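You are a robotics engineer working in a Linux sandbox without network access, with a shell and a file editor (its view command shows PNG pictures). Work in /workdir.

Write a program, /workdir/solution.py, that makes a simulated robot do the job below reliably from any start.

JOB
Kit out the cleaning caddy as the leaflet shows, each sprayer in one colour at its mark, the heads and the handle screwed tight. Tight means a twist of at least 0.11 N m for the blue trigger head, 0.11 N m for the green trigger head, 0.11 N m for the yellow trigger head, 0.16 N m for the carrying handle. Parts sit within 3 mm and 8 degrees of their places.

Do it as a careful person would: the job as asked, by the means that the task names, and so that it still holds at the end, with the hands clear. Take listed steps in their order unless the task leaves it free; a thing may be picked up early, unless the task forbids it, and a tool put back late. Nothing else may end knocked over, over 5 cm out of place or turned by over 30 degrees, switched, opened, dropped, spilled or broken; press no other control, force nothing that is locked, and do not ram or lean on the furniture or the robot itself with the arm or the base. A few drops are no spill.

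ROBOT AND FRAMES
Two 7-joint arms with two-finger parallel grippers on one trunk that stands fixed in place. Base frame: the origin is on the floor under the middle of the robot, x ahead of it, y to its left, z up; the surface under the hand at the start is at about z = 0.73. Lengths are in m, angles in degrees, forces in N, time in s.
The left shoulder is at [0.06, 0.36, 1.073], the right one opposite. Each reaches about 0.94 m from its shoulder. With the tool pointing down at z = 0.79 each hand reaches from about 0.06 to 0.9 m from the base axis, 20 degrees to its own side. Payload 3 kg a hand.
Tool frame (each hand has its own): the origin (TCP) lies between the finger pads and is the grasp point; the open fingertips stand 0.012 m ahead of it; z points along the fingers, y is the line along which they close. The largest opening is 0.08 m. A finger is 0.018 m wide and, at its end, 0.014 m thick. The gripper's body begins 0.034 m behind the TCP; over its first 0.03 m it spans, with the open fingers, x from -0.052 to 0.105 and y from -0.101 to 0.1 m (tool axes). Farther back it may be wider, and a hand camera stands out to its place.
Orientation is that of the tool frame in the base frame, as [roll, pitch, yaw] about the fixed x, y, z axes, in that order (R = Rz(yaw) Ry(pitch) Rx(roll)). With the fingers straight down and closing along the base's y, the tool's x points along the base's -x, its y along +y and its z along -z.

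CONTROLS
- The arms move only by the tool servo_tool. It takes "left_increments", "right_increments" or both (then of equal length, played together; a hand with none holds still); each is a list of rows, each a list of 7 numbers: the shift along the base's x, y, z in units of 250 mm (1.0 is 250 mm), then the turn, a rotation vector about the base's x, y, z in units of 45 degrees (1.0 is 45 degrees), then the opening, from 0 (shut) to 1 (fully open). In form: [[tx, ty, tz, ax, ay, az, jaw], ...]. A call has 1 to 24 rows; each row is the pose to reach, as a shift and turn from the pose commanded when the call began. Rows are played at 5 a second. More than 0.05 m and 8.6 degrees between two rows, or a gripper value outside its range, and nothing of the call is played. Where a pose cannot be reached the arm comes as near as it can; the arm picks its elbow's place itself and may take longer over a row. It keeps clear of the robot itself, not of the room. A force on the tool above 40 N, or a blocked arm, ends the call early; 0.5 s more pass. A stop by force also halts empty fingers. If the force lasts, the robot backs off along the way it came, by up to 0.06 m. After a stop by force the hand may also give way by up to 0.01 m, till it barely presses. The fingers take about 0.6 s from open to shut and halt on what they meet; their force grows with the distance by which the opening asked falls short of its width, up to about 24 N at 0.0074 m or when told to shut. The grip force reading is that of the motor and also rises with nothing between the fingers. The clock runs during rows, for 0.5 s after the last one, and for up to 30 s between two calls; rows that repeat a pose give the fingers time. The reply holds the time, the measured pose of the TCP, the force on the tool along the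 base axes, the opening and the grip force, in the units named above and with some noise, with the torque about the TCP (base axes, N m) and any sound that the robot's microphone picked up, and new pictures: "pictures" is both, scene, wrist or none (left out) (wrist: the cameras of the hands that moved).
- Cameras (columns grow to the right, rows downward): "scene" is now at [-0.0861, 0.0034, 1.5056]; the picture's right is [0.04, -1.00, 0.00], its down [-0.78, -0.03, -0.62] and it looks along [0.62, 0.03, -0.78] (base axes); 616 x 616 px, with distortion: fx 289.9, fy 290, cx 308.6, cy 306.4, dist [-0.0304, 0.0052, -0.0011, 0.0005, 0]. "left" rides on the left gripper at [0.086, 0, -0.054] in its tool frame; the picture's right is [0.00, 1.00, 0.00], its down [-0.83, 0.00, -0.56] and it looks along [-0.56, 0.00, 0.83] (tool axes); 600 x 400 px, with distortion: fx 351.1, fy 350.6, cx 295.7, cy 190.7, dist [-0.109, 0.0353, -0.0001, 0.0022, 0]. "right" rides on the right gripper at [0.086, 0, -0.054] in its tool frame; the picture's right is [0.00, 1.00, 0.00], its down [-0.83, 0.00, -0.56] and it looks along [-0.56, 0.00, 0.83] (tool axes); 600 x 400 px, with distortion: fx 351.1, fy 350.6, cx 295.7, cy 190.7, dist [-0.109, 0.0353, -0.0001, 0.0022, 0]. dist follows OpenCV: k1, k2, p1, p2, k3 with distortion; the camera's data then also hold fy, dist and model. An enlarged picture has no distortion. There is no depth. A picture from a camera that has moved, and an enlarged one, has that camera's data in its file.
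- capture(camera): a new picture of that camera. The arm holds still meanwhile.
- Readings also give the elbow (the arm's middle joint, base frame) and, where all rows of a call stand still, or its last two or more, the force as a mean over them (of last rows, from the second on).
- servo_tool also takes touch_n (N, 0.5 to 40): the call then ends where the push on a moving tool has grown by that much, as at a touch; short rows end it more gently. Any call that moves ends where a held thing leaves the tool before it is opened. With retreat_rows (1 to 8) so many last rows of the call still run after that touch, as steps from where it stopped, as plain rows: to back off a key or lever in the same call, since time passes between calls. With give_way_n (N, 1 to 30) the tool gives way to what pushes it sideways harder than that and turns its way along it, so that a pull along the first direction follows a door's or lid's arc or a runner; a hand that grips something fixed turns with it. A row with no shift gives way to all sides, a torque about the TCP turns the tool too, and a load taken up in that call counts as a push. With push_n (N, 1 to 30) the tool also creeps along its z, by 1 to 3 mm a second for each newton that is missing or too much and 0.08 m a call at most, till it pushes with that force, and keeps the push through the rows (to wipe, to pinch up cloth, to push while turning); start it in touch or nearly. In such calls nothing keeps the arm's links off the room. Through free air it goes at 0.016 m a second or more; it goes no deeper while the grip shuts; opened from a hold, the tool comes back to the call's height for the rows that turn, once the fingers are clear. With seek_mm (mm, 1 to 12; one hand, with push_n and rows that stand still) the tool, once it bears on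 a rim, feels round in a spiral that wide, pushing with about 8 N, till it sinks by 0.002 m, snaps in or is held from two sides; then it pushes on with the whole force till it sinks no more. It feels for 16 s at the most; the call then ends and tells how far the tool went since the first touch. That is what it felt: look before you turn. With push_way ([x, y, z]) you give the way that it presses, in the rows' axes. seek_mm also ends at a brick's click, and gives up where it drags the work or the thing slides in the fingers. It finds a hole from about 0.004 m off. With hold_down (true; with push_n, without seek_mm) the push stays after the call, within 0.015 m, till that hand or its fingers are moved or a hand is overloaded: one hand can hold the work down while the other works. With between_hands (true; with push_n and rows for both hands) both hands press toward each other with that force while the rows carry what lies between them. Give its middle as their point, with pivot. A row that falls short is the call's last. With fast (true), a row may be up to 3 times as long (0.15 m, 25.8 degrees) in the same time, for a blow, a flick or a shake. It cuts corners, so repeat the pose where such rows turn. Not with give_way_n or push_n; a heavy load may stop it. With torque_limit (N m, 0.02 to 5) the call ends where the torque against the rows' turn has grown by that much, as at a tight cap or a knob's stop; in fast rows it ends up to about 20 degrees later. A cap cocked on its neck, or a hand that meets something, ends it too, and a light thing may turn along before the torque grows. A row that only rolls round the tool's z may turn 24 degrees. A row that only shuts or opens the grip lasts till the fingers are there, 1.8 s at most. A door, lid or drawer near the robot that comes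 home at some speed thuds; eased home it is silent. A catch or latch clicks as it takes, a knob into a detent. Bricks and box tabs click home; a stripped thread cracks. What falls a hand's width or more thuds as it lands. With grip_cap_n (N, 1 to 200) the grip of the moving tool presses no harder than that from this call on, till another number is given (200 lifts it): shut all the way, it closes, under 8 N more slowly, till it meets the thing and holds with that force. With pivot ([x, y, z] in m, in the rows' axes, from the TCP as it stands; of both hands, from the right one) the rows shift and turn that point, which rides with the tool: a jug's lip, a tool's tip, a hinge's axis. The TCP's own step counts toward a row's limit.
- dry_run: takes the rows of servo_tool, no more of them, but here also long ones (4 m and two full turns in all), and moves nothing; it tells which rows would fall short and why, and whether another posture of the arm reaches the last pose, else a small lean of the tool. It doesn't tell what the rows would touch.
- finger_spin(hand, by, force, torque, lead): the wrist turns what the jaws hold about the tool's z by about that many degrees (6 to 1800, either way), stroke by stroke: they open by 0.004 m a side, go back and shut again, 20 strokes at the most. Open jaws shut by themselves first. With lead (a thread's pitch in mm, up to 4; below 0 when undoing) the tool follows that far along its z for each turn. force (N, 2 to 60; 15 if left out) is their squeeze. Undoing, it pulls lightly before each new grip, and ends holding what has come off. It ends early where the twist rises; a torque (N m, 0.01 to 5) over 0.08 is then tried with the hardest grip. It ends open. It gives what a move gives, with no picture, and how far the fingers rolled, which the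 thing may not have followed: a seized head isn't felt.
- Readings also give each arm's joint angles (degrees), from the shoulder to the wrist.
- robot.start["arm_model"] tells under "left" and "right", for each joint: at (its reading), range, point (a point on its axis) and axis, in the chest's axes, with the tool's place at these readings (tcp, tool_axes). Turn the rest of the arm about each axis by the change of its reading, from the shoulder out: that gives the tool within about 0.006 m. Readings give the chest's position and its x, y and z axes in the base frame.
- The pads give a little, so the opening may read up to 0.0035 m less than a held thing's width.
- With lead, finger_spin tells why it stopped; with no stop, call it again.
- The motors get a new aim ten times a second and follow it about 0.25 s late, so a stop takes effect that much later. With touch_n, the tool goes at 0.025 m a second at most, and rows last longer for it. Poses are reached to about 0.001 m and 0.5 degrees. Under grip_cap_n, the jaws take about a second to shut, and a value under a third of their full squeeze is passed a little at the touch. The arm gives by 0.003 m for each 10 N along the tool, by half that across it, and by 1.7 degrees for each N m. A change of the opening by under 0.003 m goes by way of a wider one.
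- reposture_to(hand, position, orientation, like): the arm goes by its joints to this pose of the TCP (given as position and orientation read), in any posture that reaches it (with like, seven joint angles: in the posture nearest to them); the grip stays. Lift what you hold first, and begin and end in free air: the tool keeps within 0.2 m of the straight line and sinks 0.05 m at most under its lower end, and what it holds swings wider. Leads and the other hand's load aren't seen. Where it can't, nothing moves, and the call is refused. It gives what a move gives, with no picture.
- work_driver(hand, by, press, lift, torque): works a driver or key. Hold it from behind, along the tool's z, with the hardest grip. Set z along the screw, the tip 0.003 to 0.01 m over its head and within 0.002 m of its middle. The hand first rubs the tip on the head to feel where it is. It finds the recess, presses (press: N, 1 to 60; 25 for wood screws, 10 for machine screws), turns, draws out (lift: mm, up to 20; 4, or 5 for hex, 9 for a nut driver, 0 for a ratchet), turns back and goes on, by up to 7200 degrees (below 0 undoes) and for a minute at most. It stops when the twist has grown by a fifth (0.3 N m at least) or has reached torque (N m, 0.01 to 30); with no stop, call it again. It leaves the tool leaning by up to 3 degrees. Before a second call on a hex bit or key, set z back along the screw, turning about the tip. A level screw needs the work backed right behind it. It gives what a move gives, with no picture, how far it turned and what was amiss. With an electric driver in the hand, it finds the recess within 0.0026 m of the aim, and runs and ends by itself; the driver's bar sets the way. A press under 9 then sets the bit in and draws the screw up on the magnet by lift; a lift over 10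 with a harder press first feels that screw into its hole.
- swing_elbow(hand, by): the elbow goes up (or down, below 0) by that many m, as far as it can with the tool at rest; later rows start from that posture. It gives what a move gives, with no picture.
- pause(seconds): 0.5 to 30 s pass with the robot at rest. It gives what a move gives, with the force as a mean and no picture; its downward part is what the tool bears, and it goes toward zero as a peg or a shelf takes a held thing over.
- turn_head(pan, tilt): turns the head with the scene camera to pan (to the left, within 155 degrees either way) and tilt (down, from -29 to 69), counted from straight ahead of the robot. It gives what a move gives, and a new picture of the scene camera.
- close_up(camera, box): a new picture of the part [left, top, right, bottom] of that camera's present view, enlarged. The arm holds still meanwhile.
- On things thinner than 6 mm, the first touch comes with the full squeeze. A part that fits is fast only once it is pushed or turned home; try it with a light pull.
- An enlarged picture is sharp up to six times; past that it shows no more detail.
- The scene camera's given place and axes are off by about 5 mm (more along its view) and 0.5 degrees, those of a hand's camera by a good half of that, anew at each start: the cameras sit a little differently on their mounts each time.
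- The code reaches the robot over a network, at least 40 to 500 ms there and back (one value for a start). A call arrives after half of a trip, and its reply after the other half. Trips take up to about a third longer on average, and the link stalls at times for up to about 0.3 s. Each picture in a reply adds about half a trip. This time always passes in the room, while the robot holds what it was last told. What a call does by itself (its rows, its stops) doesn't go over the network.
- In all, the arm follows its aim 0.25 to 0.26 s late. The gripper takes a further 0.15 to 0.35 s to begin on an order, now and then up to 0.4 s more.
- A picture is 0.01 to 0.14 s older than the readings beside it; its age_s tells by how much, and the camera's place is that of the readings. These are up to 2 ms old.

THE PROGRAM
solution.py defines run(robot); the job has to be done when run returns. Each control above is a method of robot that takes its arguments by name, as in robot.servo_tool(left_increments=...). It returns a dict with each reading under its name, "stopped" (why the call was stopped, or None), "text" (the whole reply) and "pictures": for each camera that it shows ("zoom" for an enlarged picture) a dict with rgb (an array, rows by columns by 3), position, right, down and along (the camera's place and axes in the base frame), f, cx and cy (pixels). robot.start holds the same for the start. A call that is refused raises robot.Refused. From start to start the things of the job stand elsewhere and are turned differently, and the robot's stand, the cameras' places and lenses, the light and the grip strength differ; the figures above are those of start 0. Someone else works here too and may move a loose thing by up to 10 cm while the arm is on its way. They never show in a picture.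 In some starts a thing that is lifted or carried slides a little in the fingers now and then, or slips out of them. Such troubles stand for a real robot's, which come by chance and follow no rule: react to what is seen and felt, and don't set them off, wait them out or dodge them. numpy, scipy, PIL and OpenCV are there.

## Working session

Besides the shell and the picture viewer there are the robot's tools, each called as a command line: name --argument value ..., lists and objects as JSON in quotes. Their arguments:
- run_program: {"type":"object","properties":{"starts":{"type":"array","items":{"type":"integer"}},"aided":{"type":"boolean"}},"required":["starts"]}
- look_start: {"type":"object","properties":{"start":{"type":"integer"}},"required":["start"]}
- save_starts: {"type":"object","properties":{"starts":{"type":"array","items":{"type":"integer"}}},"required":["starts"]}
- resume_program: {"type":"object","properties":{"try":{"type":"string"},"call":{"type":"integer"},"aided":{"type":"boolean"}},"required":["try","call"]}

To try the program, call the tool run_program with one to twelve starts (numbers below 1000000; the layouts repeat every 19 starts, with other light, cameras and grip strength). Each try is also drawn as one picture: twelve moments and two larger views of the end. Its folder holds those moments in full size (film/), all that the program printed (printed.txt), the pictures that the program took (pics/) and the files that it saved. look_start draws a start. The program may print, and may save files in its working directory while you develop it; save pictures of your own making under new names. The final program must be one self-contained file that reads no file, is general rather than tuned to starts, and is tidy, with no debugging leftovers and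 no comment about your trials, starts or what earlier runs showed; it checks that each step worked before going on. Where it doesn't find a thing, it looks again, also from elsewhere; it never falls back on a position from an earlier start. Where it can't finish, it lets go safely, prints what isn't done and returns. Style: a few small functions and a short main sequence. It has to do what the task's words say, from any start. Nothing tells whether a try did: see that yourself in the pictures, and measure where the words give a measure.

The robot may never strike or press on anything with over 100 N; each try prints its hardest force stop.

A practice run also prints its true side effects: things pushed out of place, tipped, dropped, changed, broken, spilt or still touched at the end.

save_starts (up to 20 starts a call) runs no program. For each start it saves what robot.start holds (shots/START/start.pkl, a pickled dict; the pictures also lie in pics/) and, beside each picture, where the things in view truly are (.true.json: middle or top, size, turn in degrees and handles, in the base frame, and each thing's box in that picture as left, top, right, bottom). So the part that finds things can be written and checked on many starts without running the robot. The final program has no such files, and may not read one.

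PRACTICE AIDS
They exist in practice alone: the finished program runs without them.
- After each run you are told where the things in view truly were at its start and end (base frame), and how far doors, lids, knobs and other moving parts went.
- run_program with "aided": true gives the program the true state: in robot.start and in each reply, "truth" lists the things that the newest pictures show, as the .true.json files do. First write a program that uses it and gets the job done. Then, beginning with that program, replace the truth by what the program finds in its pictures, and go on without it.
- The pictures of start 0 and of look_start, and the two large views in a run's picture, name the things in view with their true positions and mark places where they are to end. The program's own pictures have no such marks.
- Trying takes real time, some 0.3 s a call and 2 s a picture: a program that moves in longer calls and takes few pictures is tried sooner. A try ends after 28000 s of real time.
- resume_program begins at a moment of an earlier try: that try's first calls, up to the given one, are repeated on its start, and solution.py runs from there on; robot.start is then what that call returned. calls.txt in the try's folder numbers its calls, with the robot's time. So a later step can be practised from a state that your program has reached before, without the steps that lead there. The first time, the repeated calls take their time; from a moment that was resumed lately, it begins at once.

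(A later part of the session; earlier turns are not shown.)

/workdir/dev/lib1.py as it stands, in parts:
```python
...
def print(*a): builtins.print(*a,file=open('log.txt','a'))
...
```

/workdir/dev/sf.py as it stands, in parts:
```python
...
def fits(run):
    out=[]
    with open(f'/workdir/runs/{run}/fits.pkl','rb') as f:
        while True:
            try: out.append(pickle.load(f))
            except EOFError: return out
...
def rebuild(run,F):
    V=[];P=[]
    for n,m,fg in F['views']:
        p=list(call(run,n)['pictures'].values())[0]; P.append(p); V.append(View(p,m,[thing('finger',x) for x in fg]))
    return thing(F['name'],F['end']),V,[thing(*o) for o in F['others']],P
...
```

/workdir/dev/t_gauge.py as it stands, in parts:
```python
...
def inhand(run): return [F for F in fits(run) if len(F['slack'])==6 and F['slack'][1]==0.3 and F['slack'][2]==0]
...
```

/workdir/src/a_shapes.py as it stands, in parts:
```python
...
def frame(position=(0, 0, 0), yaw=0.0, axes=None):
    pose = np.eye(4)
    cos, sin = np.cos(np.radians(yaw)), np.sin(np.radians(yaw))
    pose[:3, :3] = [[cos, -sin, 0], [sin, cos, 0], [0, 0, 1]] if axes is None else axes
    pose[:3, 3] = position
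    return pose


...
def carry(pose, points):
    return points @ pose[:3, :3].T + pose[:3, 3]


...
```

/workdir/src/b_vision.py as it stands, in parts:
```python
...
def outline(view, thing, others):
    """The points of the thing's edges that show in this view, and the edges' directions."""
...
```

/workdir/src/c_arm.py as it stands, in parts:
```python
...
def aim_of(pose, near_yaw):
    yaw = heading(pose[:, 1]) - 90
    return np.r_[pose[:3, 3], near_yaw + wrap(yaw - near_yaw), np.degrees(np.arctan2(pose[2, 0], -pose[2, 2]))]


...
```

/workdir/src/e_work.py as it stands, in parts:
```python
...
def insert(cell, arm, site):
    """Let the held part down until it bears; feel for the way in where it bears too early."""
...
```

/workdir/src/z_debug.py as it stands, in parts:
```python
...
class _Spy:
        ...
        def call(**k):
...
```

```bash
cd /workdir; cat src/b_vision.py
```

```text
# ---------------------------------------------------------------- seeing

def ramp(value, low, high):
    return np.clip((value - low) / (high - low), 0, 1)


def closed(image, size):
    return cv2.morphologyEx(image, cv2.MORPH_CLOSE, np.ones((size, size), np.uint8))


def sample(image, pixels):
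    batches = np.array_split(pixels.astype(np.float32), len(pixels) // 30000 + 1)
    return np.vstack([cv2.remap(image, batch, None, cv2.INTER_LINEAR) for batch in batches])


class View:
    """A picture with its camera, and how well each of its pixels fits each colour."""

    def __init__(self, picture, mount=np.zeros(7), fingers=()):
        axes = np.array([picture[k] for k in ("right", "down", "along")]).T
        self.given = frame(picture["position"], axes=Rotation.from_matrix(axes).as_matrix())
        self.mount, self.fingers = mount, list(fingers)
        self.focal = np.array([picture["f"], picture.get("fy", picture["f"])])
        self.centre = np.array([picture["cx"], picture["cy"]])
        self.lens = picture.get("dist", np.zeros(5))
        rgb = cv2.GaussianBlur(picture["rgb"].astype(np.float32), (0, 0), 0.7)
        self.size = np.array(rgb.shape[1::-1])
        rgb /= self.table_colour(rgb)
        shade = np.log(rgb + 0.15)
        self.contrast = 2 * shade - shade.mean(2, keepdims=True)
        self.colours = self.sort_colours(rgb)

    @property
    def eye(self):
        return carry(self.given, self.mount[:3] / 1000)

    def pixels(self, points, mount=None):
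        mount = self.mount if mount is None else mount
        camera = self.given @ nudge(mount)
        x, y, z = np.moveaxis((points - camera[:3, 3]) @ camera[:3, :3], -1, 0)
        z = np.maximum(z, 1e-3) / (1 + mount[6] / 100)
        x, y = np.clip(x / z, -1.6, 1.6), np.clip(y / z, -1.6, 1.6)
        k1, k2, p1, p2, _ = self.lens
        r = x * x + y * y
        bulge = 1 + r * (k1 + k2 * r) + 2 * (p1 * y + p2 * x)
        return np.stack([x * bulge + p2 * r, y * bulge + p1 * r], -1) * self.focal + self.centre

    def inside(self, pixels):
        return ((pixels > 2) & (pixels < self.size - 3)).all(-1)

    def table_colour(self, rgb):
        """The colour of the grey table top, which serves as the white balance."""
        pixels = self.pixels(box(np.arange(0.2, 0.9, 0.01), np.arange(-0.6, 0.6, 0.01), [TABLE]))
        pixels = pixels[self.inside(pixels)].astype(int)
        seen = rgb[pixels[:, 1], pixels[:, 0]] if len(pixels) > 50 else rgb.reshape(-1, 3)[::50]
        purity = np.ptp(seen, axis=1) / (seen.max(1) + 1)
        return np.median(seen[purity <= max(0.27, np.percentile(purity, 15))], axis=0) + 1

    @staticmethod
    def sort_colours(rgb):
        hue, purity, value = cv2.split(cv2.cvtColor(rgb, cv2.COLOR_RGB2HSV))
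        grey, lit = ramp(purity, 0.3, 0.18), ramp(value, 0.12, 0.25)
        speckle = np.sqrt(abs(cv2.cornerMinEigenVal(np.log(rgb.mean(2) + 0.1), 7))) + 1e-6
        relief = rgb[..., 1] / (cv2.morphologyEx(rgb[..., 1], cv2.MORPH_OPEN, np.ones((51, 51), np.uint8)) + 0.05)
        white, ink = ramp(value, 1.1, 1.3) * grey, closed(value, 7) > 1.16 * value + 0.02
        return {
            "blue": ramp(abs(hue - 218), 35, 20) * ramp(purity, 0.25, 0.45) * lit,
            "green": ramp(abs(hue - 142), 50, 30) * ramp(purity, 0.15, 0.35) * lit,
            "yellow": ramp(abs(hue - 49), 12, 9) * ramp(purity, 0.25, 0.45) * lit,
            "orange": ramp(abs(hue - 14), 11, 8) * ramp(purity, 0.4, 0.6),
            "wood": ramp(abs(hue - 31.5), 10, 7) * ramp(purity, 0.22, 0.38),
            "black": ramp(value, 0.7, 0.52) * ramp(purity, 0.4, 0.25),
            "white": white,
            "pale": ramp(relief, 1.1, 1.3) * ramp(purity, 0.4, 0.25) * ramp(value, 0.8, 1),
            "print": closed(ramp(cv2.blur(1.0 * ink, (25, 25)), 0.02, 0.08) * closed(white, 25), 61),
            "stone": ramp(speckle / np.median(speckle), 1.5, 3) * grey * ramp(abs(value - 0.9), 0.6, 0.45)}

    def cover(self, thing, margin):
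        """The pixels that a thing takes up."""
        mask = np.zeros(self.size[::-1], np.uint8)
        for solid in thing.shape.solids:
            points = carry(thing.pose, solid.rim)
            points = points[(points - self.eye) @ self.given[:3, 2] > 0.01]
            if len(points):
                cv2.fillConvexPoly(mask, cv2.convexHull(self.pixels(points).round().astype(np.int32)), 1)
        return cv2.dilate(mask, np.ones((2 * margin + 1,) * 2, np.uint8)) > 0


def outline(view, thing, others):
    """The points of the thing's edges that show in this view, and the edges' directions."""
    pose = thing.pose
    points = carry(pose, thing.shape.edges[:, 0])
    along, face, other = np.moveaxis(thing.shape.edges[:, 1:] @ pose[:3, :3].T, 1, 0)
    towards = unit(view.eye - points)
    a, b = (face * towards).sum(1), (other * towards).sum(1)
    crease = (np.minimum(a, b) > 0.15) & ((face * other).sum(1) < 0.5)
    shows = ((a * b < 0) | crease) & view.inside(view.pixels(points))
    points, along, towards = points[shows], along[shows], towards[shows]
    outwards = unit(face + other)[shows]
    for blocker in [thing, *others, *view.fingers]:
        if len(points):
            shows = ~blocker.hides(view.eye, points + 3e-4 * outwards)
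            points, along, outwards = points[shows], along[shows], outwards[shows]
    return points, along


def edge_profiles(view, points, along, steps):
    """The model points' pixels, the normals of their edges, and the contrast at steps along these."""
    pixels = view.pixels(points)
    across = unit(view.pixels(points + 1e-4 * along) - pixels)[:, ::-1] * [1, -1]
    lines = pixels[:, None] + np.r_[steps[0] - 0.5, steps, steps[-1] + 0.5][:, None] * across[:, None]
    sideways = across[:, None, ::-1] * [1, -1]
    profile = sum(sample(view.contrast, lines + k * sideways) for k in (-1, 0, 1)) / 3
    return pixels, across, np.linalg.norm(profile[:, 2:] - profile[:, :-2], axis=2)


def nearest_edges(view, points, along, reach):
    """For each model point, the picture's edge within reach (px): its pixel, normal and strength."""
    steps = np.arange(-np.ceil(reach) - 1, np.ceil(reach) + 1.1, 0.5)
    pixels, across, slope = edge_profiles(view, points, along, steps)
    before, here, after, steps = slope[:, :-2], slope[:, 1:-1], slope[:, 2:], steps[1:-1]
    merit = np.sqrt(here) * ((here >= before) & (here > after)) * np.exp(-(steps / reach) ** 2)
    best = np.arange(len(points)), merit.argmax(1)
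    bend = np.minimum(before[best] - 2 * here[best] + after[best], -1e-6)
    offset = steps[best[1]] + 0.25 * np.clip((before[best] - after[best]) / bend, -1, 1)
    return pixels + offset[:, None] * across, across, ramp(here[best], 0.015, 0.08) * (merit[best] > 0)


def snap(thing, views, others, limits, about=None):
    """Of many shifts within limits (mm, degrees), make the one that lays the most edges on edges."""
    about = thing.pose if about is None else about
    steps, profiles = np.arange(-70, 70.1, 0.5), []
    for view in views:
        points, along = outline(view, thing, others)
        if len(points) > 8:
            points, along = points[::len(points) // 150 + 1], along[::len(points) // 150 + 1]
            pixels, across, slope = edge_profiles(view, points, along, steps)
            slopes = [((view.pixels(carry(about @ nudge(way) @ np.linalg.inv(about), points)) - pixels) * across).sum(1)
                      for way in np.eye(6)]
            profiles.append((np.array(slopes), ramp(slope, 0.015, 0.1)))
    tries, random = np.zeros((1, 6)), np.random.default_rng(0)
    for spread, blur in ((1, 4), (0.15, 2)) if profiles else ():
        tries = np.clip(np.resize(tries, (4000, 6)) + random.uniform(-spread, spread, (4000, 6)) * limits,
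                        np.negative(limits), limits)
        score = 0
        for slopes, strength in profiles:
            index = np.clip(2 * (tries @ slopes - steps[0]) + 0.5, 0, len(steps) - 1).astype(int)
            score += cv2.GaussianBlur(strength, (4 * blur + 1, 1), blur)[np.arange(len(strength)), index].sum(1)
        tries = tries[np.argsort(-score)[:20]]
    thing.pose = about @ nudge(tries[0]) @ np.linalg.inv(about) @ thing.pose


STANDING, TUMBLED = (20, 20, 0, 0, 0, 20), (10, 10, 10, 15, 15, 15)
REACH = (5, 3, 2, 1.2, 0.8, 0.8)


def fit(thing, views, others, slack=STANDING, about=None, reach=REACH):
    """Shift the thing until its edges lie on those in the pictures; return the share that does.

    slack tells how far (mm, degrees) it may shift and turn in the frame about; seven more values
    let the camera's mount give as well. reach tells how far (mm) an edge is sought in each round.
    """
    start, about = thing.pose, thing.pose if about is None else about
    slack = np.r_[slack, np.zeros(13 - len(slack))]
    mount, change = views[0].mount, np.zeros(13)
    free = np.eye(13)[slack > 0] * slack

    def moved(by):
        return about @ nudge(by) @ np.linalg.inv(about) @ start

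    def misses(by):
        return np.concatenate([
            ((view.pixels(carry(moved(by), points), view.mount + by[6:] - change[6:]) - pixels) * across).sum(1)
            for view, points, pixels, across, _, _ in matches])

    for span in reach:
        matches = []
        for view in views:
            points, along = outline(view, thing, others)
            if len(points) > 8:
                within = max(1.5, span / 1000 * view.focal[0] / np.linalg.norm(points.mean(0) - view.eye))
                matches.append((view, carry(np.linalg.inv(thing.pose), points),
                                *nearest_edges(view, points, along, within), np.full(len(points), within)))
        if not matches:
            thing.pose = start
            return 0.0
        strength, within = (np.concatenate([m[k] for m in matches]) for k in (4, 5))
        miss, step = misses(change), np.zeros(len(free))
        slopes = np.array([misses(change + 1e-3 * way) - miss for way in free]).T * 1e3
        for _ in range(4):
            weight = strength / (1 + (3 * (miss + slopes @ step) / within) ** 2) / within ** 2
            step = -np.linalg.solve(slopes.T @ (weight[:, None] * slopes) + np.eye(len(free)),
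                                    slopes.T @ (weight * miss) + change[slack > 0] / slack[slack > 0])
        change = change + step @ free
        thing.pose = moved(change)
        if slack[6:].any():
            for view in views:
                view.mount = mount + change[6:]
    return float(np.mean(strength * (abs(miss + slopes @ step) < 0.6 * within)))


def measure(thing, view, others, slack, limits, about=None, doubt=0.8):
    """Fit the thing in one view; where that leaves doubt, also from the best shifts within limits."""
    rival = thing.at(thing.pose)
    quality = fit(thing, [view], others, slack, about)
    for _ in range(2):
        if quality < doubt:
            snap(rival, [view], others, limits, about)
            better = fit(rival, [view], others, slack, about)
            if better > quality + 0.07:
                thing.pose, quality = rival.pose, better
    return quality


def belied(thing, views, others):
    """Of the edges of other things that this one would hide, the share that shows all the same."""
    strengths = [np.zeros(8)]
    for view, other in itertools.product(views, others):
        if np.linalg.norm(other.middle - thing.middle) < other.shape.radius + 0.12:
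            points, along = outline(view, other, [t for t in others if t is not other])
            if (hidden := thing.hides(view.eye, points)).any():
                strengths.append(nearest_edges(view, points[hidden], along[hidden], 1.5)[2])
    return np.concatenate(strengths).mean()


def evidence(view, thing, others):
    """Per colour of the thing, a map from -1 (another colour) to 1; 0 where other things show."""
    free = np.ones(view.size[::-1], bool)
    for other in [*others, *view.fingers]:
        free &= ~view.cover(other, 3)
    return {c: (2 * view.colours[c] - 1) * free for c in thing.shape.skin if c}


def likeness(thing, view, maps, poses, halo=True):
    """How well the picture's colours fit the thing at each of these poses."""
    main = thing.shape.colour
    axes, places = poses[:, :3, :3].transpose(0, 2, 1), poses[:, None, :3, 3]
    total = 0
    for colour, image in maps.items():
        skin = thing.shape.skin[colour]
        skin = skin[::len(skin) // (70 if colour == main else 12) + 1]
        points = skin[:, 0] @ axes + places
        facing = np.maximum(((skin[:, 1] @ axes) * unit(view.eye - points)).sum(2), 0)
        share = 1 if len(maps) == 1 else 0.65 if colour == main else 0.35 / (len(maps) - 1)
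        total += share * (facing * sample(image, view.pixels(points))).sum(1) / (facing.sum(1) + len(skin) / 20)
    if not halo:
        return total
    around = lathe((1.1 * thing.shape.radius + 0.006, thing.shape.skin[main][:, 0, 2].mean()), sides=12)
    return total - np.maximum(sample(maps[main], view.pixels(around @ axes + places)), 0).mean(1)


def upright_poses(rows):
    """Poses on the table from rows of x, y and yaw."""
    poses = np.tile(frame((0, 0, TABLE)), (len(rows), 1, 1))
    poses[:, :3, :3] = Rotation.from_euler("z", rows[:, 2:], degrees=True).as_matrix()
    poses[:, :2, 3] = rows[:, :2]
    return poses


def prominence(thing, views, maps, spots):
    """How much a patch of the thing's main colour stands out at each of these spots."""
    total = 0
    for view, image in zip(views, maps):
        present = np.maximum(image[thing.shape.colour], 0)
        width = int(0.6 * thing.shape.radius * view.focal[0] / np.linalg.norm(view.eye - sighted(view))) * 2 + 1
        near = cv2.blur(present, (width, width)) - cv2.blur(present, (3 * width,) * 2)
        total = total + np.minimum(sample(near, view.pixels(spots)), 0.25)
    return total


def search(thing, views, others, area):
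    """The likeliest few poses of the thing, standing on the table within area, each with its score."""
    shape, maps = thing.shape, [evidence(view, thing, others) for view in views]
    step = np.clip(shape.radius / 6, 0.004, 0.02)
    turn = np.degrees(step / shape.radius) if shape.period else 0
    heights = TABLE + np.percentile(shape.skin[shape.colour][:, 0, 2], (10, 50, 90))
    spots = box(np.arange(*area[0], step), np.arange(*area[1], step), heights).reshape(-1, 3, 3)
    spots = spots[np.argsort(-prominence(thing, views, maps, spots).sum(1))[:400], 0, :2]

    def ranked(rows):
        score = np.zeros(len(rows))
        for view, image in zip(views, maps):
            middle = view.pixels(np.c_[rows[:, :2], np.full(len(rows), TABLE)])
            shows = np.flatnonzero((abs(middle - view.size / 2) < 0.7 * view.size).all(1))
            if len(shows):
                score[shows] += likeness(thing, view, image, upright_poses(rows[shows]))
        order = np.argsort(-score)
        return rows[order], score[order]

    yaws = np.arange(*shape.yaws, turn) if turn else [0]
    rows, _ = ranked(np.array([(*spot, yaw) for spot in spots for yaw in yaws]))
    found = []
    while len(rows) and len(found) < 5:
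        best = rows[:1]
        rows = rows[(abs(rows - best)[:, :2].max(1) > 1.5 * step) | (abs(wrap(rows[:, 2] - best[0, 2], shape.period or 1)) > 2.5 * turn)]
        for scale in (1 / 2, 1 / 2, 1 / 4, 1 / 8):
            best, score = ranked(best[0] + np.unique(box(*[(-1, 0, 1)] * 3) * [step, step, turn], axis=0) * scale)
        found.append((score[0], upright_poses(best)[0]))
    return sorted(found, key=lambda pair: -pair[0])


def resting(shape, count, random):
    """Random attitudes in which the shape lies on a face of its hull."""
    down = random.choice(Solid(None, 1000 * shape.corners).skin(0.002)[1], count)
    tip = unit(np.cross(UP, down) + 1e-9) * np.arccos(np.clip(-down[:, 2:], -1, 1))
    return (Rotation.from_rotvec(random.uniform(0, 2 * np.pi, (count, 1)) * UP) * Rotation.from_rotvec(tip)).as_matrix()


def search_tumbled(thing, views, others, spot):
    """The likeliest few poses, lying flat or in any attitude, of a thing whose main colour shows near this spot."""
    shape, random = thing.shape, np.random.default_rng(0)
    maps = [{colour: cv2.GaussianBlur(image, (0, 0), 2) for colour, image in evidence(view, thing, others).items()}
            for view in views]
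    cube = spot + box(*[np.arange(-0.06, 0.061, 0.004)] * 3)
    cube = cube[cube[:, 2] > TABLE, None]
    votes = sum(np.maximum(sample(image[shape.colour], view.pixels(cube)), -0.3) for view, image in zip(views, maps))
    if votes.max() < 0.8:
        return []
    inside = cube[votes > 0.7 * votes.max()]

    def scored(middles, axes):
        poses = np.tile(np.eye(4), (len(axes), 1, 1))
        poses[:, :3, :3], poses[:, :3, 3] = axes, middles - axes @ shape.middle
        sunk = np.maximum(TABLE - (axes[:, 2] @ shape.corners.T).min(1) - poses[:, 2, 3] - 0.002, 0)
        return poses, sum(likeness(thing, view, image, poses, halo=False) for view, image in zip(views, maps)) - 50 * sunk

    axes = np.vstack([resting(shape, 12000, random), Rotation.random(6000, 0).as_matrix()])
    middles = random.choice(inside, len(axes)) + random.normal(0, 0.007, (len(axes), 3))
    floors = TABLE + random.choice([0, 0, 0.03], 12000)
    middles[:12000, 2] = floors - (axes[:12000, 2] @ (shape.corners - shape.middle).T).min(1)
    poses, score = scored(middles, axes)
    poses = poses[np.argsort(-score)[:80]]
    for spread in (8, 6, 4, 3, 2, 1.4, 1):
        change = random.normal(0, spread, (80, 24, 6)) * (np.arange(24) > 0)[:, None]
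        change, poses = change.reshape(-1, 6), np.repeat(poses, 24, axis=0)
        poses, score = scored(poses[:, :3, :3] @ shape.middle + poses[:, :3, 3] + change[:, :3] / 1500,
                              Rotation.from_rotvec(1.5 * change[:, 3:], degrees=True).as_matrix() @ poses[:, :3, :3])
        best = score.reshape(80, 24).argmax(1) + 24 * np.arange(80)
        poses, score = poses[best], score[best]
    found = []
    for pose in poses[np.argsort(-score)]:
        if len(found) < 8 and all(shape.apart(pose, other) > 0.008 for other in found):
            found.append(pose)
    return found


def sighted(view):
    """The point of the table in the middle of the picture."""
    along = view.given[:3, 2]
    return view.eye + along * (TABLE - view.eye[2]) / along[2]
```

```bash
cd /workdir; cat src/a_shapes.py
```

```text
"""Kit out the cleaning caddy: bottles, neck rings, dip tubes, trigger heads, handle, accessories.

Every thing is modelled as a few convex solids. The same models serve to find it in the
pictures (by colour, then by its edges) and to keep the hands clear of it. Models are written
in mm about the middle of the thing's foot; all else is in m, degrees and the base frame.
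"""
import itertools
from collections import namedtuple
from functools import lru_cache

import cv2
import numpy as np
from scipy.spatial import ConvexHull
from scipy.spatial.distance import cdist
from scipy.spatial.transform import Rotation

TABLE = 0.73
UP = np.array([0.0, 0.0, 1.0])
COLOURS = ("blue", "green", "yellow")


class Trouble(Exception):
    """A step did not work out, and may be tried again."""


class Impasse(Exception):
    """The job cannot be finished."""


# ---------------------------------------------------------------- geometry

def frame(position=(0, 0, 0), yaw=0.0, axes=None):
    pose = np.eye(4)
    cos, sin = np.cos(np.radians(yaw)), np.sin(np.radians(yaw))
    pose[:3, :3] = [[cos, -sin, 0], [sin, cos, 0], [0, 0, 1]] if axes is None else axes
    pose[:3, 3] = position
    return pose


def nudge(change):
    """The frame of a small shift (mm) and turn (degrees)."""
    return frame(change[:3] / 1000, axes=cv2.Rodrigues(np.radians(change[3:6]))[0])


def carry(pose, points):
    return points @ pose[:3, :3].T + pose[:3, 3]


def unit(v):
    return v / (np.linalg.norm(v, axis=-1, keepdims=True) + 1e-12)


def wrap(angle, period=360):
    return (angle + period / 2) % period - period / 2


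def tilt_of(pose):
    return np.degrees(np.arccos(np.clip(pose[2, 2], -1, 1)))


def heading(v):
    return np.degrees(np.arctan2(v[1], v[0]))


def yaw_of(pose):
    return heading(pose[:, 0])


def across(v, axis):
    return unit(v - (v @ axis) * axis)


def swung(pose, pivot, way, to, short=0.0):
    """The pose turned about the pivot so that the direction way comes to another, but for short degrees."""
    angle = np.arccos(np.clip(way @ to, -1, 1)) - np.radians(short)
    return frame(pivot, axes=cv2.Rodrigues(unit(np.cross(way, to)) * angle)[0]) @ frame(-pivot) @ pose


class Solid:
    """A convex piece of one colour. A flat one is a mark or an opening in a surface."""

    def __init__(self, colour, corners):
        self.colour = colour
        self.corners = np.array(corners, float) / 1000
        self.flat = np.ptp(self.corners, axis=0).min() < 3e-4
        self.hull = ConvexHull(self.corners)
        self.planes = np.unique(self.hull.equations.round(6), axis=0)
        self.rim = np.vstack([self.corners, self.edges(0.02)[:, 0]])

    def distance(self, points):
        return (points @ self.planes[:, :3].T + self.planes[:, 3]).max(-1)

    def gap(self, points):
        """How far the nearest of the points is, told up to 0.035 m."""
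        for axis, (low, high) in enumerate(zip(self.corners.min(0) - 0.035, self.corners.max(0) + 0.035)):
            points = points[(points[:, axis] > low) & (points[:, axis] < high)]
        return self.distance(points).min(initial=0.035)

    def hides(self, eye, points):
        """Which points lie behind this piece, seen from the eye."""
        start = self.planes[:, :3] @ eye + self.planes[:, 3] + 2e-4
        rate = (points - eye) @ self.planes[:, :3].T + 1e-12
        reach = -start / rate
        enter = np.where(rate < 0, reach, 0).max(1)
        return enter < np.where(rate > 0, reach, 1).min(1).clip(max=1)

    def edges(self, spacing):
        """Rows of: a point on an edge, the edge's direction, the normals of its two faces."""
        normals, rows = self.hull.equations[:, :3], []
        for face, (corners, beside) in enumerate(zip(self.hull.simplices, self.hull.neighbors)):
            for k, other in enumerate(beside):
                a, b = self.corners[np.delete(corners, k)]
                length = np.linalg.norm(b - a)
                if other > face and normals[face] @ normals[other] < 0.9999 and length > 5e-4:
                    count = int(length / spacing) + 1
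                    rows += [[a + (b - a) * (i + 0.5) / count, (b - a) / length,
                              normals[face], normals[other]] for i in range(count)]
        return np.array(rows)

    def skin(self, spacing):
        """Points spread over the surface, and their normals."""
        faces = self.corners[self.hull.simplices]
        area = np.linalg.norm(np.cross(faces[:, 1] - faces[:, 0], faces[:, 2] - faces[:, 0]), axis=1)
        count = max(12, int(area.sum() / 2 / spacing ** 2))
        which = np.searchsorted(np.cumsum(area), (np.arange(count) + 0.5) / count * area.sum())
        mix = np.random.default_rng(0).dirichlet([1, 1, 1], count)
        return np.einsum("nk,nkd->nd", mix, faces[which]), self.hull.equations[which, :3]


def lathe(*profile, at=(0, 0), sides=32):
    """Corners of a body of revolution, from (radius, height) pairs."""
    turn = np.arange(sides) * 2 * np.pi / sides
    return np.array([[at[0] + r * np.cos(a), at[1] + r * np.sin(a), z] for r, z in profile for a in turn])


def box(x, y, z):
    return np.array(list(itertools.product(x, y, z)), float)


def square(width, depth, z, at=(0, 0), radius=0):
    """Corners of an upright box with rounded upright edges."""
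    corners = [(at[0] + i * (width / 2 - radius), at[1] + j * (depth / 2 - radius))
               for i in (-1, 1) for j in (-1, 1)]
    return np.vstack([lathe(*[(radius, h) for h in z], at=c, sides=16 if radius else 1) for c in corners])


def level(corners, height):
    """Lay an upright body down along x, at this height."""
    return corners[:, [2, 0, 1]] + [0, 0, height]


class Shape:
    """A thing's solids, with sample points on its edges and on its outer surface."""

    def __init__(self, *pieces, period=0, yaws=None, flips=1):
        self.solids = [Solid(*piece) for piece in pieces]
        self.period = period  # the turn after which it looks the same; 0 for a round thing
        self.flips = flips  # how many ways up it looks the same
        self.yaws = yaws or (0, period)
        self.corners = np.vstack([s.corners for s in self.solids])
        self.top = self.corners[:, 2].max()
        self.radius = np.linalg.norm(self.corners[:, :2], axis=1).max()
        self.leeway = np.clip(1.7 / self.radius, 14, 45) if period else 0  # how far off a first guess at its turn may be
        size = np.linalg.norm(np.ptp(self.corners, axis=0))
        self.edges = np.vstack([s.edges(size / 40) for s in self.solids])
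        self.skin = {}
        for solid in self.solids:
            points, normals = solid.skin(np.clip(size / 25, 0.002, 0.009))
            bare = np.all([s.distance(points + 1e-4 * normals) > 0 for s in self.solids], axis=0)
            self.skin.setdefault(solid.colour, []).extend(zip(points[bare], normals[bare]))
        self.skin = {colour: np.array(rows) for colour, rows in self.skin.items() if rows}
        self.cloud = np.vstack([self.edges[:, 0]] + [rows[:, 0] for rows in self.skin.values()])
        self.colour = self.solids[0].colour
        self.middle = self.skin[self.colour][:, 0].mean(0) if self.colour else self.corners.mean(0)

    def spun_like(self, pose, model):
        """Of the poses that look like this one, the nearest to the model."""
        turn = yaw_of(np.linalg.inv(model) @ pose)
        return pose @ frame(yaw=(wrap(turn, self.period) if self.period else 0) - turn)

    def most_upright(self, pose):
        """Of the poses that look like this one, the one with the least tilt."""
        middle = self.top / 2 * UP
        rolls = [nudge(np.r_[0, 0, 0, roll, 0, 0]) for roll in range(0, 360, 360 // self.flips)]
        return min((pose @ frame(middle) @ roll @ frame(-middle) for roll in rolls), key=tilt_of)

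    def apart(self, pose, model):
        """How far the corners at one pose are from those at another, on average."""
        return np.linalg.norm(carry(self.spun_like(pose, model) - model, self.corners), axis=1).mean()


# ---------------------------------------------------------------- the things

SOCKETS = {"blue": (-100, 40), "green": (0, 40), "yellow": (100, 40)}
STUD, BOSS, BRUSH_POCKET, PUMICE_POCKET = (0, -25), (50, -47), (110, -40), (-100, -40)
MARKS = [(colour, square(40, 10, (29.8, 29.95), (x, 7))) for colour, (x, _) in SOCKETS.items()]


def caddy_shape():
    top = (29.8, 29.95)
    return Shape(
        ("wood", square(300, 160, (0, 29.8))),
        *MARKS,
        *[(None, square(46, 46, top, at)) for at in SOCKETS.values()],
        (None, square(62, 37, top, PUMICE_POCKET)),
        (None, square(49, 49, top, BRUSH_POCKET)),
        (None, lathe((3.7, 30), (3.7, 41.3), (2.8, 42.2), at=STUD, sides=12)),
        (None, lathe((21.4, 30.4), (21.4, 34.5), (18.5, 37.5), at=BOSS)),
        period=360)


def rack_shape():
    return Shape(
        ("wood", square(180, 76, (0, 6))),
        ("wood", square(160, 44, (100, 106))),
        *[("wood", square(8, 44, (6, 100), (x, 0))) for x in (-76, 76)],
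        period=180)


def leaflet_shape():
    def sheet(corners, *depths):
        return [[0.495 * up + 0.869 * d - 75, y, 0.869 * up - 0.495 * d + 2] for y, up in corners for d in depths]

    return Shape(("print", sheet(itertools.product((-209, 209), (3, 305)), 0, 3)),
                 ("wood", sheet(itertools.product((-164, -38), (15, 83)), -0.5, 0)),
                 ("wood", sheet([(185, 245), (105, 232), (112, 200), (196, 218)], -0.5, 0)),
                 period=360, yaws=(-40, 40))


def bottle_shape(colour):
    return Shape(
        (colour, square(44.7, 44.7, (33.2, 63), radius=8.6)),
        (None, np.vstack([square(44, 44, (0, 73.8), radius=8), square(37, 37, (78,), radius=5)])),
        ("white", lathe((13.7, 78), (13.7, 104))),
        (None, lathe((10.6, 104), (10.6, 104.15))),
        period=90)


def ring_shape(colour):
    return Shape((colour, lathe((19.1, 0), (19.1, 6.6), (18.7, 7))),
                 (None, lathe((14.1, 7), (14.1, 7.15))), flips=2)


def tube_shape():
    return Shape(("pale", lathe((12.7, 90.5), (12.7, 92.2))),
                 ("pale", lathe((6, 92.2), (6, 101.4), (5, 102.4))),
                 ("pale", lathe((3.1, 0.4), (3.1, 90.5), sides=12)))


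def head_shape(colour):
    side = np.array([(-32.8, 52.4), (8.3, 52.6), (22.7, 46.9), (25.1, 35.3), (12.4, 29.2), (-10, 29.3), (-32.8, 37.8)])
    middle = side.mean(0)
    body = [[x, y, z] for y, size in ((8.4, 1), (9.3, 0.93), (-8.4, 1), (-9.3, 0.93))
            for x, z in middle + (side - middle) * [0.5 + size / 2, size]]
    return Shape(
        (colour, body),
        (colour, lathe((17, 0), (17, 17.5), (15.5, 19))),
        (colour, lathe((10.6, 19), (10.6, 29.3))),
        ("white", level(lathe((7.2, -32.8), (7.2, -40.9), (5.2, -42.9), sides=16), 45.5)),
        (None, [[x, y, z] for x, z in ((-29.3, 37), (-22.6, 35), (-37.3, 10.5), (-31.2, 8.5)) for y in (-4.9, 4.9)]),
        period=360)


def handle_shape():
    return Shape(("black", level(lathe((6.7, -40), (8.7, -38), (8.7, 38), (6.7, 40), sides=24), 146.5)),
                 ("black", lathe((6.6, 12), (6.6, 140), sides=24)),
                 ("black", lathe((20, 0), (20, 10), (12, 12))),
                 period=180)


def funnel_shape():
    return Shape(("orange", lathe((25, 0), (25.2, 11.3), (6.3, 36.4))),
                 ("orange", lathe((6.3, 35), (6, 58.2))),
                 (None, lathe((3.7, 58.2), (3.7, 58.35))))


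def brush_shape():
    return Shape(("wood", lathe((23.2, 20.2), (23.2, 30.5), (21, 33))),
                 ("wood", lathe((10.8, 33), (10.8, 46))),
                 ("wood", lathe((10.8, 45), (15.8, 50.2), (15.8, 56.8), (14.6, 59.2), (7, 60.5))),
                 (None, lathe((22, 0), (23, 20.2))))


def pumice_shape():
    return Shape(("stone", np.vstack([square(59.8, 34.8, (2, 34.2), radius=2.7), square(55.6, 30.6, (0, 36.2), radius=1)])),
                 period=180, flips=4)


class Thing:
    """A thing and where it is believed to be: in the room, or on what carries it."""

    def __init__(self, name, shape, place=None, carrier=None):
        self.name, self.shape, self.place, self.carrier = name, shape, place, carrier

    @property
    def pose(self):
        return self.place if self.carrier is None else self.carrier.pose @ self.place

    @pose.setter
    def pose(self, pose):
        self.place = pose if self.carrier is None else np.linalg.inv(self.carrier.pose) @ pose

    def at(self, place, carrier=None):
        """The same thing, imagined elsewhere."""
        return Thing(self.name, self.shape, place, carrier)

    @property
    def ground(self):
        """The thing on the table that bears this one, or else the thing itself."""
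        return self.carrier.ground if self.carrier else self

    @property
    def middle(self):
        return carry(self.pose, self.shape.middle)

    @property
    def fallen(self):
        return tilt_of(self.pose) > 15

    @property
    def standing(self):
        """Whether it stands upright on the table."""
        return not self.carrier and tilt_of(self.pose) < 6 and abs(self.pose[2, 3] - TABLE) < 0.004

    def rest_on(self, carrier):
        pose = self.pose
        self.carrier = carrier
        self.pose = pose

    def hides(self, eye, points):
        back = np.linalg.inv(self.pose)
        eye, points = carry(back, eye), carry(back, points)
        return np.any([s.hides(eye, points) for s in self.shape.solids if not s.flat], axis=0)
```

```bash
cd /workdir; cat dev/lg.sh; cat dev/t_gauge.py; cat dev/t_rest.py; ls runs | tail -12; for r in 310 311 312 313; do grep -h "plan \|SETBACK" runs/026_start$r/log.txt | grep -v bottle\ [lr].*caddy | cut -c1-220; echo; done
```

```text
#!/bin/bash
# lg.sh run from to [grep]
awk -v a=$2 -v b=$3 '{n=substr($1,2)+0; if (substr($1,1,1)!="[" || (n>=a && n<=b)) print}' runs/$1/log.txt | sed -E 's/ +/ /g; s/\[ /[/g; s/ \]/]/g; s/ o \[[^]]*,([^],]*)\]/ y\1/; s/ q \([^)]*\)//; s/trigger //; s/neck //; s/dip tube of the ([a-z]*) bottle/\1 tube/; s/ tilt 0.0\/0 *$//; s/ 1 q / q/; s/ Tz -?0.0[0-4]//; s/\{.touch_n.: ([0-9.]+)\}/t\1/' | grep -E "${4:-.}" | cut -c1-${W:-170}
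import sys; sys.path.insert(0,'/workdir/dev')
from sf import *
import time
exec(src('d_cell','e_work'))
np.set_printoptions(precision=1,suppress=True,linewidth=200)
class A: pass
def regauge(run,F,pre=np.zeros(6)):
    t,V,O,P=rebuild(run,F); arm=A(); r=call(run,F['views'][0][0]); side='left' if 'left_increments' in r['args'][1] else 'right'
    arm.pose=frame(r[side+'_position'],axes=Rotation.from_euler('xyz',r[side+'_orientation'],degrees=True).as_matrix())
    t.pose=F['about']@nudge(pre)@np.linalg.inv(F['about'])@F['start']; t.hold=A(); t.hold.way=1 if F['slack'][5]<1 else None
    arm.held=t; arm.view=lambda:V[0]; cell=A(); cell.others=lambda p:O
    gauge(cell,arm); d=np.linalg.inv(F['about'])@t.pose@np.linalg.inv(F['start'])@F['about']
    foot=(t.pose-F['start'])[:3,3]*1000
    return np.r_[d[0,3]*1000,d[2,3]*1000,np.degrees(cv2.Rodrigues(d[:3,:3])[0][1,0])],foot,fit(t.at(t.pose),V,O,(0.1,)*6)
def inhand(run): return [F for F in fits(run) if len(F['slack'])==6 and F['slack'][1]==0.3 and F['slack'][2]==0]
if __name__=='__main__':
    rng=np.random.default_rng(0); import collections; E=collections.defaultdict(list); B=collections.defaultdict(list)
    for run in sys.argv[1:]:
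      seen=set()
      for F in inhand(run):
        k=F['name'].split()[-1] if 'tube' not in F['name'] else 'tube'
        if F['name'] in seen: continue
        seen.add(F['name']); base=regauge(run,F); B[k].append(np.linalg.norm(base[1][:2]))
        if np.linalg.norm(base[1])>2: print(run[4:],F['n'],k,'base',base[0],base[1],f'{base[2]:.2f}',flush=True)
        for i in range(2 if k in('bottle','ring','head') else 5):
            pre=np.array([rng.uniform(-5,5),0,rng.uniform(-2,8),rng.uniform(-5,5)*(k=='handle'),rng.uniform(-15,15),0]); r=regauge(run,F,pre); E[k].append(np.linalg.norm((r[1]-base[1])[:2]))
    for k in E: print(k,'base',np.sort(B[k])[::-1][:4],'synthetic',len(E[k]),np.sort(E[k])[::-1][:8])
# realistic rest poses of one kind of part; does the planner get it mounted?
import sys; sys.path.insert(0,'dev')
import t_plan as T
from t_plan import *
def rest(cell,p,rng):
    tilt,spin=(lambda v:v[rng.integers(len(v))])(LIE['tube'] if 'tube' in p.name else next(v for k,v in LIE.items() if k in p.name))
    if 'pumice' in p.name or 'brush' in p.name and rng.uniform()<.3: tilt=rng.choice([0,0,0,90])
    while True:
        f=rng.uniform(); xy=p.pose[:2,3]*f+p.entry.pose[:2,3]*(1-f)+rng.normal(0,0.06,2)
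        pose=frame(yaw=rng.uniform(0,360))@nudge(np.r_[0,0,0,0,tilt,0])@frame(yaw=spin); c=carry(pose,p.shape.corners)
        fl=cell.floor(np.r_[xy,0]); pose=frame(np.r_[xy,fl+0.0003]-[*c[:,:2].mean(0),c[:,2].min()])@pose
        if cell.overlap(p,pose)<=0: break
    if any(k in p.name for k in ('tube','funnel')):
        way=rng.choice([-2,2]); piv=pose[:3,3] if 'tube' in p.name else carry(pose,np.array([0,0,0.075]))
        for k in range(180):
            nxt=frame(piv,way)@frame(-piv)@pose
            if cell.overlap(p,nxt)>0 or cell.floor(carry(nxt,p.shape.middle))<fl: break
            pose=nxt
    p.carrier,p.place=None,pose; m=p.middle; T.out.append(f'{short(p)}~{tilt:.0f}@{m[0]:.2f},{m[1]:.2f}{"C" if fl>TABLE else ""}')
def case(kind,seed):
    rng=np.random.default_rng(seed); cell=make(seed%19); parts=[p for s in cell.steps for p in s]
    cand=[p for p in parts if (kind in p.name and ('tube' in p.name)==(kind=='tube'))]; p=cand[rng.integers(len(cand))]
    for q in parts[:parts.index(p)]: q.carrier,q.place=q.seat.carrier,q.seat.place
    T.out=[]; rest(cell,p,rng); return cell,p
_tag=T.tag
T.tag=lambda p,pl:_tag(p,pl)+(f's{pl.hold.skew}' if pl.hold and pl.hold.skew else '')+('P' if pl.hold and pl.hold.back else '')
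if __name__=='__main__':
  for kind in sys.argv[1].split(','):
    for seed in eval(sys.argv[2]):
        cell,p=case(kind,seed); todo=[p]; t0=time.process_time()
        try:
            for k in range(9):
                if todo: T.advance(cell,todo)
            if todo: raise Impasse('LOOP')
        except Impasse as e: T.out.append('FAIL '+str(e)[:10])
        print(seed,f'{time.process_time()-t0:.0f}s',' '.join(T.out),flush=True)
023_start201
024_start201
025_start300
025_start301
025_start302
025_start303
025_start304
025_start305
026_start310
026_start311
026_start312
026_start313
[42 140] plan dip tube of the blue bottle left 0.07 0.01 [  0.55   0.16   0.85 -87.8    0.  ] [  0.38  -0.06   0.86 -80.4    0.  ] 0.00 0.00 blue bottle
[47 152] SETBACK test drop
[53 172] plan dip tube of the blue bottle left 0.55 0.01 [   0.55    0.16    0.85 -153.      0.  ] [   0.38   -0.06    0.86 -160.13   -7.59] 10.67 0.00 blue bottle
[62 197] plan dip tube of the green bottle left 0.15 0.01 [   0.56    0.21    0.85 -147.65    0.  ] [   0.48   -0.07    0.86 -140.24    0.  ] 0.00 0.00 green bottle
[67 211] SETBACK test drop
[74 235] plan dip tube of the green bottle left 0.21 0.01 [   0.56    0.21    0.85 -139.47    0.  ] [   0.48   -0.07    0.86 -140.24    0.15] 0.52 0.00 green bottle
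[82 258] plan dip tube of the yellow bottle left 0.07 0.01 [   0.57    0.26    0.85 -133.06    0.  ] [   0.58   -0.07    0.86 -125.66    0.  ] 0.00 0.00 yellow bottle
[87 271] SETBACK test drop
[94 294] plan dip tube of the yellow bottle left 0.06 0.01 [   0.57    0.25    0.85 -178.37    0.  ] [   0.58   -0.07    0.86 -185.67    0.29] 0.43 0.00 yellow bottle

[46 148] plan dip tube of the blue bottle left 0.04 0.01 [  0.53   0.31   0.85 -92.61   0.  ] [  0.29   0.03   0.86 -88.27   0.  ] 0.00 0.00 blue bottle
[51 159] SETBACK test drop
[57 179] plan dip tube of the blue bottle left 0.26 0.01 [   0.53    0.31    0.85 -125.27    0.  ] [   0.29    0.03    0.86 -118.27    0.05] 0.45 0.00 blue bottle
[65 203] plan dip tube of the green bottle left 0.04 0.01 [   0.53    0.36    0.85 -122.86    0.  ] [   0.39    0.04    0.86 -118.19    0.  ] 0.00 0.00 green bottle
[70 215] SETBACK test drop
[82 259] plan dip tube of the green bottle left 14.22 0.02 [ 0.46  0.14  0.75 71.19 34.  ] [  0.39   0.04   0.84 -89.22 -73.67] 107.67 0.00 green bottle
[88 287] SETBACK the caddy is gone from its place
[102 334] plan dip tube of the green bottle left 15.66 0.02 [   0.82    0.45    0.74 -172.99    0.  ] [   0.36    0.2     0.74 -172.99    0.  ] 84.48 84.48 None
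[116 393] plan dip tube of the green bottle left 8.73 0.01 [ 0.38  0.2   0.75  6.8  12.  ] [  0.39   0.04   0.86 -86.76 -72.72] 84.72 0.00 green bottle
[122 418] SETBACK the caddy is gone from its place
[136 465] plan dip tube of the green bottle left 9.19 0.01 [  0.72   0.48   0.75 -90.13 -12.  ] [ 0.39  0.04  0.86 93.77 72.05] 84.05 0.00 green bottle
[146 501] plan dip tube of the yellow bottle left 0.24 0.01 [ 0.53  0.41  0.85 87.1   0.  ] [ 0.49  0.04  0.86 45.5   0.  ] 0.00 0.00 yellow bottle
[151 514] SETBACK test drop
[157 529] plan dip tube of the yellow bottle left 0.05 0.01 [   0.53    0.41    0.85 -158.56    0.  ] [   0.49    0.04    0.86 -164.5     0.01] 0.19 0.00 yellow bottle

[42 138] plan dip tube of the blue bottle left 0.10 0.01 [  0.54   0.32   0.85 -40.59   0.  ] [  0.49   0.18   0.86 -34.77   0.  ] 0.00 0.00 blue bottle
[47 150] SETBACK test drop
[53 169] plan dip tube of the blue bottle left 0.29 0.01 [   0.54    0.32    0.85 -119.86    0.  ] [   0.49    0.18    0.86 -124.77   -0.13] 0.14 0.00 blue bottle
[61 194] plan dip tube of the green bottle left 0.08 0.01 [   0.54    0.37    0.85 -115.77    0.  ] [   0.48    0.09    0.86 -109.87    0.  ] 0.00 0.00 green bottle
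[66 207] SETBACK test drop
[73 230] plan dip tube of the green bottle left 0.23 0.01 [   0.54    0.37    0.85 -125.37    0.  ] [   0.48    0.09    0.86 -124.87    0.07] 0.23 0.00 green bottle
[81 254] plan dip tube of the yellow bottle left 0.15 0.01 [   0.54    0.42    0.85 -145.95    0.  ] [   0.47   -0.01    0.86 -155.95    0.  ] 0.00 0.00 yellow bottle
[86 269] SETBACK test drop
[98 311] plan handle right 0.69 0.02 [ 0.59 -0.07  0.88 57.07  0.  ] [ 0.68 -0.32  0.88 57.07  0.  ] 0.00 0.00 None
[105 340] plan dip tube of the yellow bottle left 17.96 0.01 [   0.58   -0.04    0.75 -175.91   12.  ] [ 0.7   0.36  0.74 62.4  11.78] 83.67 83.67 None
[118 402] plan dip tube of the yellow bottle left 7.38 0.01 [   0.73    0.41    0.75 -116.46  -12.  ] [   0.47   -0.01    0.86 -114.63   72.11] 84.11 0.00 yellow bottle

[44 137] plan dip tube of the blue bottle left 0.08 0.01 [  0.64   0.31   0.85 -15.29   0.  ] [  0.6    0.1    0.86 -12.39   0.  ] 0.00 0.00 blue bottle
[49 149] SETBACK test drop
[55 167] plan dip tube of the blue bottle left 0.37 0.01 [  0.64   0.31   0.85 -98.34   0.  ] [   0.6     0.1     0.86 -102.39   -0.52] 0.61 0.00 blue bottle
[63 190] plan dip tube of the green bottle left 0.07 0.01 [   0.61    0.35    0.85 -105.39    0.  ] [   0.6     0.      0.86 -101.93    0.  ] 0.00 0.00 green bottle
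[68 201] SETBACK test drop
[75 223] plan dip tube of the green bottle left 0.32 0.01 [  0.61   0.35   0.85 -99.81   0.  ] [   0.6     0.      0.86 -101.93   -0.42] 0.42 0.00 green bottle
[83 248] plan dip tube of the yellow bottle left 0.03 0.01 [   0.59    0.4     0.85 -105.36    0.  ] [   0.61   -0.1     0.86 -103.02    0.  ] 0.00 0.00 yellow bottle
[88 261] SETBACK test drop
[95 282] plan dip tube of the yellow bottle right 17.20 0.01 [  0.63   0.2    0.75 107.6  -12.  ] [  0.61  -0.1    0.86 167.76  72.11] 84.11 0.00 yellow bottle
[102 308] SETBACK the dip tube of the yellow bottle has slid too far in the fingers
[114 357] SETBACK the arm fell short
```

```bash
cd /workdir; cat > dev/t_npts.py <<'E'
import sys; sys.path.insert(0,'/workdir/dev')
from t_gauge import *
import collections
N=collections.defaultdict(list)
for run in sys.argv[1:]:
    for F in inhand(run):
        t,V,O,P=rebuild(run,F); t.pose=F['start']; pts=outline(V[0],t,O)[0]
        r=call(run,F['views'][0][0]); side='left' if 'left_increments' in r['args'][1] else 'right'
        ap=frame(r[side+'_position'],axes=Rotation.from_euler('xyz',r[side+'_orientation'],degrees=True).as_matrix())
        lean=aim_of(ap,0)[4]; k=F['name'].split()[-1] if 'tube' not in F['name'] else 'tube'
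        z=carry(np.linalg.inv(t.pose),pts)[:,2] if len(pts) else np.zeros(1)
        N[k,int(round(lean/12)*12)].append((len(pts),np.ptp(z)*1000,F['q']))
for k in sorted(N): a=np.array(N[k]); print(k,len(a),'n',a[:,0].min(),np.median(a[:,0]),'span',a[:,1].min().round(),np.median(a[:,1]).round(),'q',a[:,2].min().round(2),np.median(a[:,2]).round(2))
E
python dev/t_npts.py 025_start30{0,1,2,3,4,5} 026_start31{1,2,3}
```

```text
Traceback (most recent call last):
  File "/workdir/dev/t_npts.py", line 9, in <module>
    ap=frame(r[side+'_position'],axes=Rotation.from_euler('xyz',r[side+'_orientation'],degrees=True).as_matrix())
             ~^^^^^^^^^^^^^^^^^^
KeyError: 'right_position'
```

```bash
cd /workdir; sed -i "s/^        ap=frame/        if side+'_position' not in r: continue\n        ap=frame/" dev/t_npts.py; python dev/t_npts.py 025_start30{0,1,2,3,4,5} 026_start31{1,2,3}
```

```text
('bottle', -48) 1 n 118.0 118.0 span 63.0 63.0 q 0.82 0.82
('bottle', -24) 4 n 214.0 215.0 span 104.0 104.0 q 0.84 0.88
('bottle', 0) 44 n 187.0 220.0 span 104.0 104.0 q 0.76 0.95
('bottle', 12) 5 n 164.0 195.0 span 55.0 104.0 q 0.82 0.93
('bottle', 36) 2 n 186.0 187.0 span 104.0 104.0 q 0.91 0.92
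('bottle', 60) 1 n 81.0 81.0 span 30.0 30.0 q 0.84 0.84
('brush', -36) 1 n 181.0 181.0 span 59.0 59.0 q 0.86 0.86
('brush', -12) 6 n 227.0 229.0 span 59.0 59.0 q 0.65 0.77
('brush', 36) 1 n 207.0 207.0 span 61.0 61.0 q 0.82 0.82
('funnel', -48) 4 n 115.0 123.0 span 58.0 58.0 q 0.72 0.81
('funnel', 60) 2 n 90.0 90.5 span 47.0 47.0 q 0.69 0.77
('handle', -48) 1 n 50.0 50.0 span 119.0 119.0 q 0.86 0.86
('handle', 0) 5 n 110.0 116.0 span 149.0 149.0 q 0.78 0.83
('handle', 24) 2 n 37.0 38.0 span 147.0 147.0 q 0.84 0.88
('head', -12) 4 n 136.0 155.0 span 52.0 53.0 q 0.87 0.93
('head', 0) 15 n 113.0 168.0 span 42.0 53.0 q 0.81 0.9
('head', 12) 2 n 102.0 103.0 span 52.0 52.0 q 0.79 0.87
('head', 60) 1 n 138.0 138.0 span 53.0 53.0 q 0.94 0.94
('pumice', 36) 4 n 112.0 112.0 span 32.0 32.0 q 0.99 0.99
('rack', 0) 1 n 49.0 49.0 span 20.0 20.0 q 0.89 0.89
('ring', -24) 2 n 177.0 178.0 span 7.0 7.0 q 0.8 0.82
('ring', -12) 2 n 176.0 176.5 span 7.0 7.0 q 0.9 0.9
('ring', 0) 30 n 170.0 175.0 span 7.0 7.0 q 0.63 0.79
('ring', 12) 2 n 175.0 175.5 span 7.0 7.0 q 0.83 0.84
('tube', -72) 4 n 104.0 108.0 span 79.0 86.0 q 0.8 0.87
('tube', -60) 2 n 118.0 118.0 span 95.0 97.0 q 0.83 0.85
('tube', 0) 36 n 72.0 99.0 span 63.0 102.0 q 0.17 0.89
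('tube', 12) 1 n 50.0 50.0 span 90.0 90.0 q 0.82 0.82
('tube', 60) 2 n 52.0 52.0 span 9.0 9.0 q 0.96 0.97
('tube', 72) 7 n 23.0 29.0 span 11.0 101.0 q 0.41 0.74
```

```bash
cd /workdir; cat > dev/t_npts2.py <<'E'
import sys; sys.path.insert(0,'/workdir/dev')
from t_gauge import *
import collections
N=collections.defaultdict(list)
for run in sys.argv[1:]:
    Fs=fits(run); held={F['n']:F['name'] for F in inhand(run)}; done=set()
    for F in Fs:
        if F['name'] not in('caddy','rack') or F['n'] not in held or F['n'] in done or F['name']==held[F['n']]: continue
        done.add(F['n'])
        t,V,O,P=rebuild(run,F); t.pose=F['start']; pts=outline(V[0],t,O)[0]
        r=call(run,F['views'][0][0]); side='left' if 'left_increments' in r['args'][1] else 'right'
        if side+'_position' not in r: continue
        ap=frame(r[side+'_position'],axes=Rotation.from_euler('xyz',r[side+'_orientation'],degrees=True).as_matrix())
        lean=aim_of(ap,0)[4]; k=held[F['n']].split()[-1] if 'tube' not in held[F['n']] else 'tube'
        N[F['name'],k,int(round(lean/12)*12)].append((len(pts),np.linalg.norm((F['end']-F['start'])[:3,3])*1000,F['q']))
for k in sorted(N): a=np.array(N[k]); print(k,len(a),'n',a[:,0].min(),np.median(a[:,0]),'d',a[:,1].max().round(1),'q',a[:,2].min().round(2),np.median(a[:,2]).round(2))
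E
python dev/t_npts2.py 025_start30{0,1,2,3,4,5} 026_start31{1,2,3}
```

```text
('caddy', 'bottle', -24) 4 n 45.0 48.0 d 0.8 q 0.86 0.94
('caddy', 'bottle', 0) 44 n 71.0 119.0 d 1.2 q 0.75 0.92
('caddy', 'bottle', 12) 4 n 97.0 142.5 d 0.6 q 0.84 0.95
('caddy', 'bottle', 36) 2 n 86.0 116.5 d 0.5 q 0.87 0.88
('caddy', 'brush', -12) 6 n 189.0 205.5 d 1.3 q 0.66 0.78
('caddy', 'funnel', -48) 4 n 82.0 125.5 d 0.5 q 0.61 0.67
('caddy', 'funnel', 60) 2 n 98.0 119.0 d 1.1 q 0.76 0.8
('caddy', 'handle', 0) 4 n 98.0 106.0 d 0.6 q 0.86 0.91
('caddy', 'handle', 24) 2 n 116.0 128.5 d 1.2 q 0.96 0.97
('caddy', 'head', -12) 4 n 65.0 66.0 d 1.3 q 0.95 0.97
('caddy', 'head', 0) 14 n 89.0 154.5 d 1.1 q 0.87 0.92
('caddy', 'head', 12) 2 n 148.0 152.5 d 0.3 q 0.86 0.88
('caddy', 'pumice', 36) 4 n 55.0 71.5 d 0.5 q 0.91 0.95
('caddy', 'ring', -24) 2 n 73.0 77.0 d 1.0 q 0.95 0.96
('caddy', 'ring', -12) 2 n 138.0 145.0 d 0.5 q 0.82 0.84
('caddy', 'ring', 0) 30 n 69.0 132.5 d 1.2 q 0.75 0.88
('caddy', 'ring', 12) 2 n 137.0 139.0 d 0.4 q 0.84 0.86
('caddy', 'tube', -72) 2 n 0.0 0.0 d 0.0 q 0.0 0.0
('caddy', 'tube', -60) 1 n 0.0 0.0 d 0.0 q 0.0 0.0
('caddy', 'tube', 0) 35 n 88.0 192.0 d 1.3 q 0.86 0.95
('caddy', 'tube', 60) 2 n 37.0 55.0 d 0.6 q 0.9 0.91
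('caddy', 'tube', 72) 6 n 27.0 148.5 d 1.5 q 0.9 0.93
```

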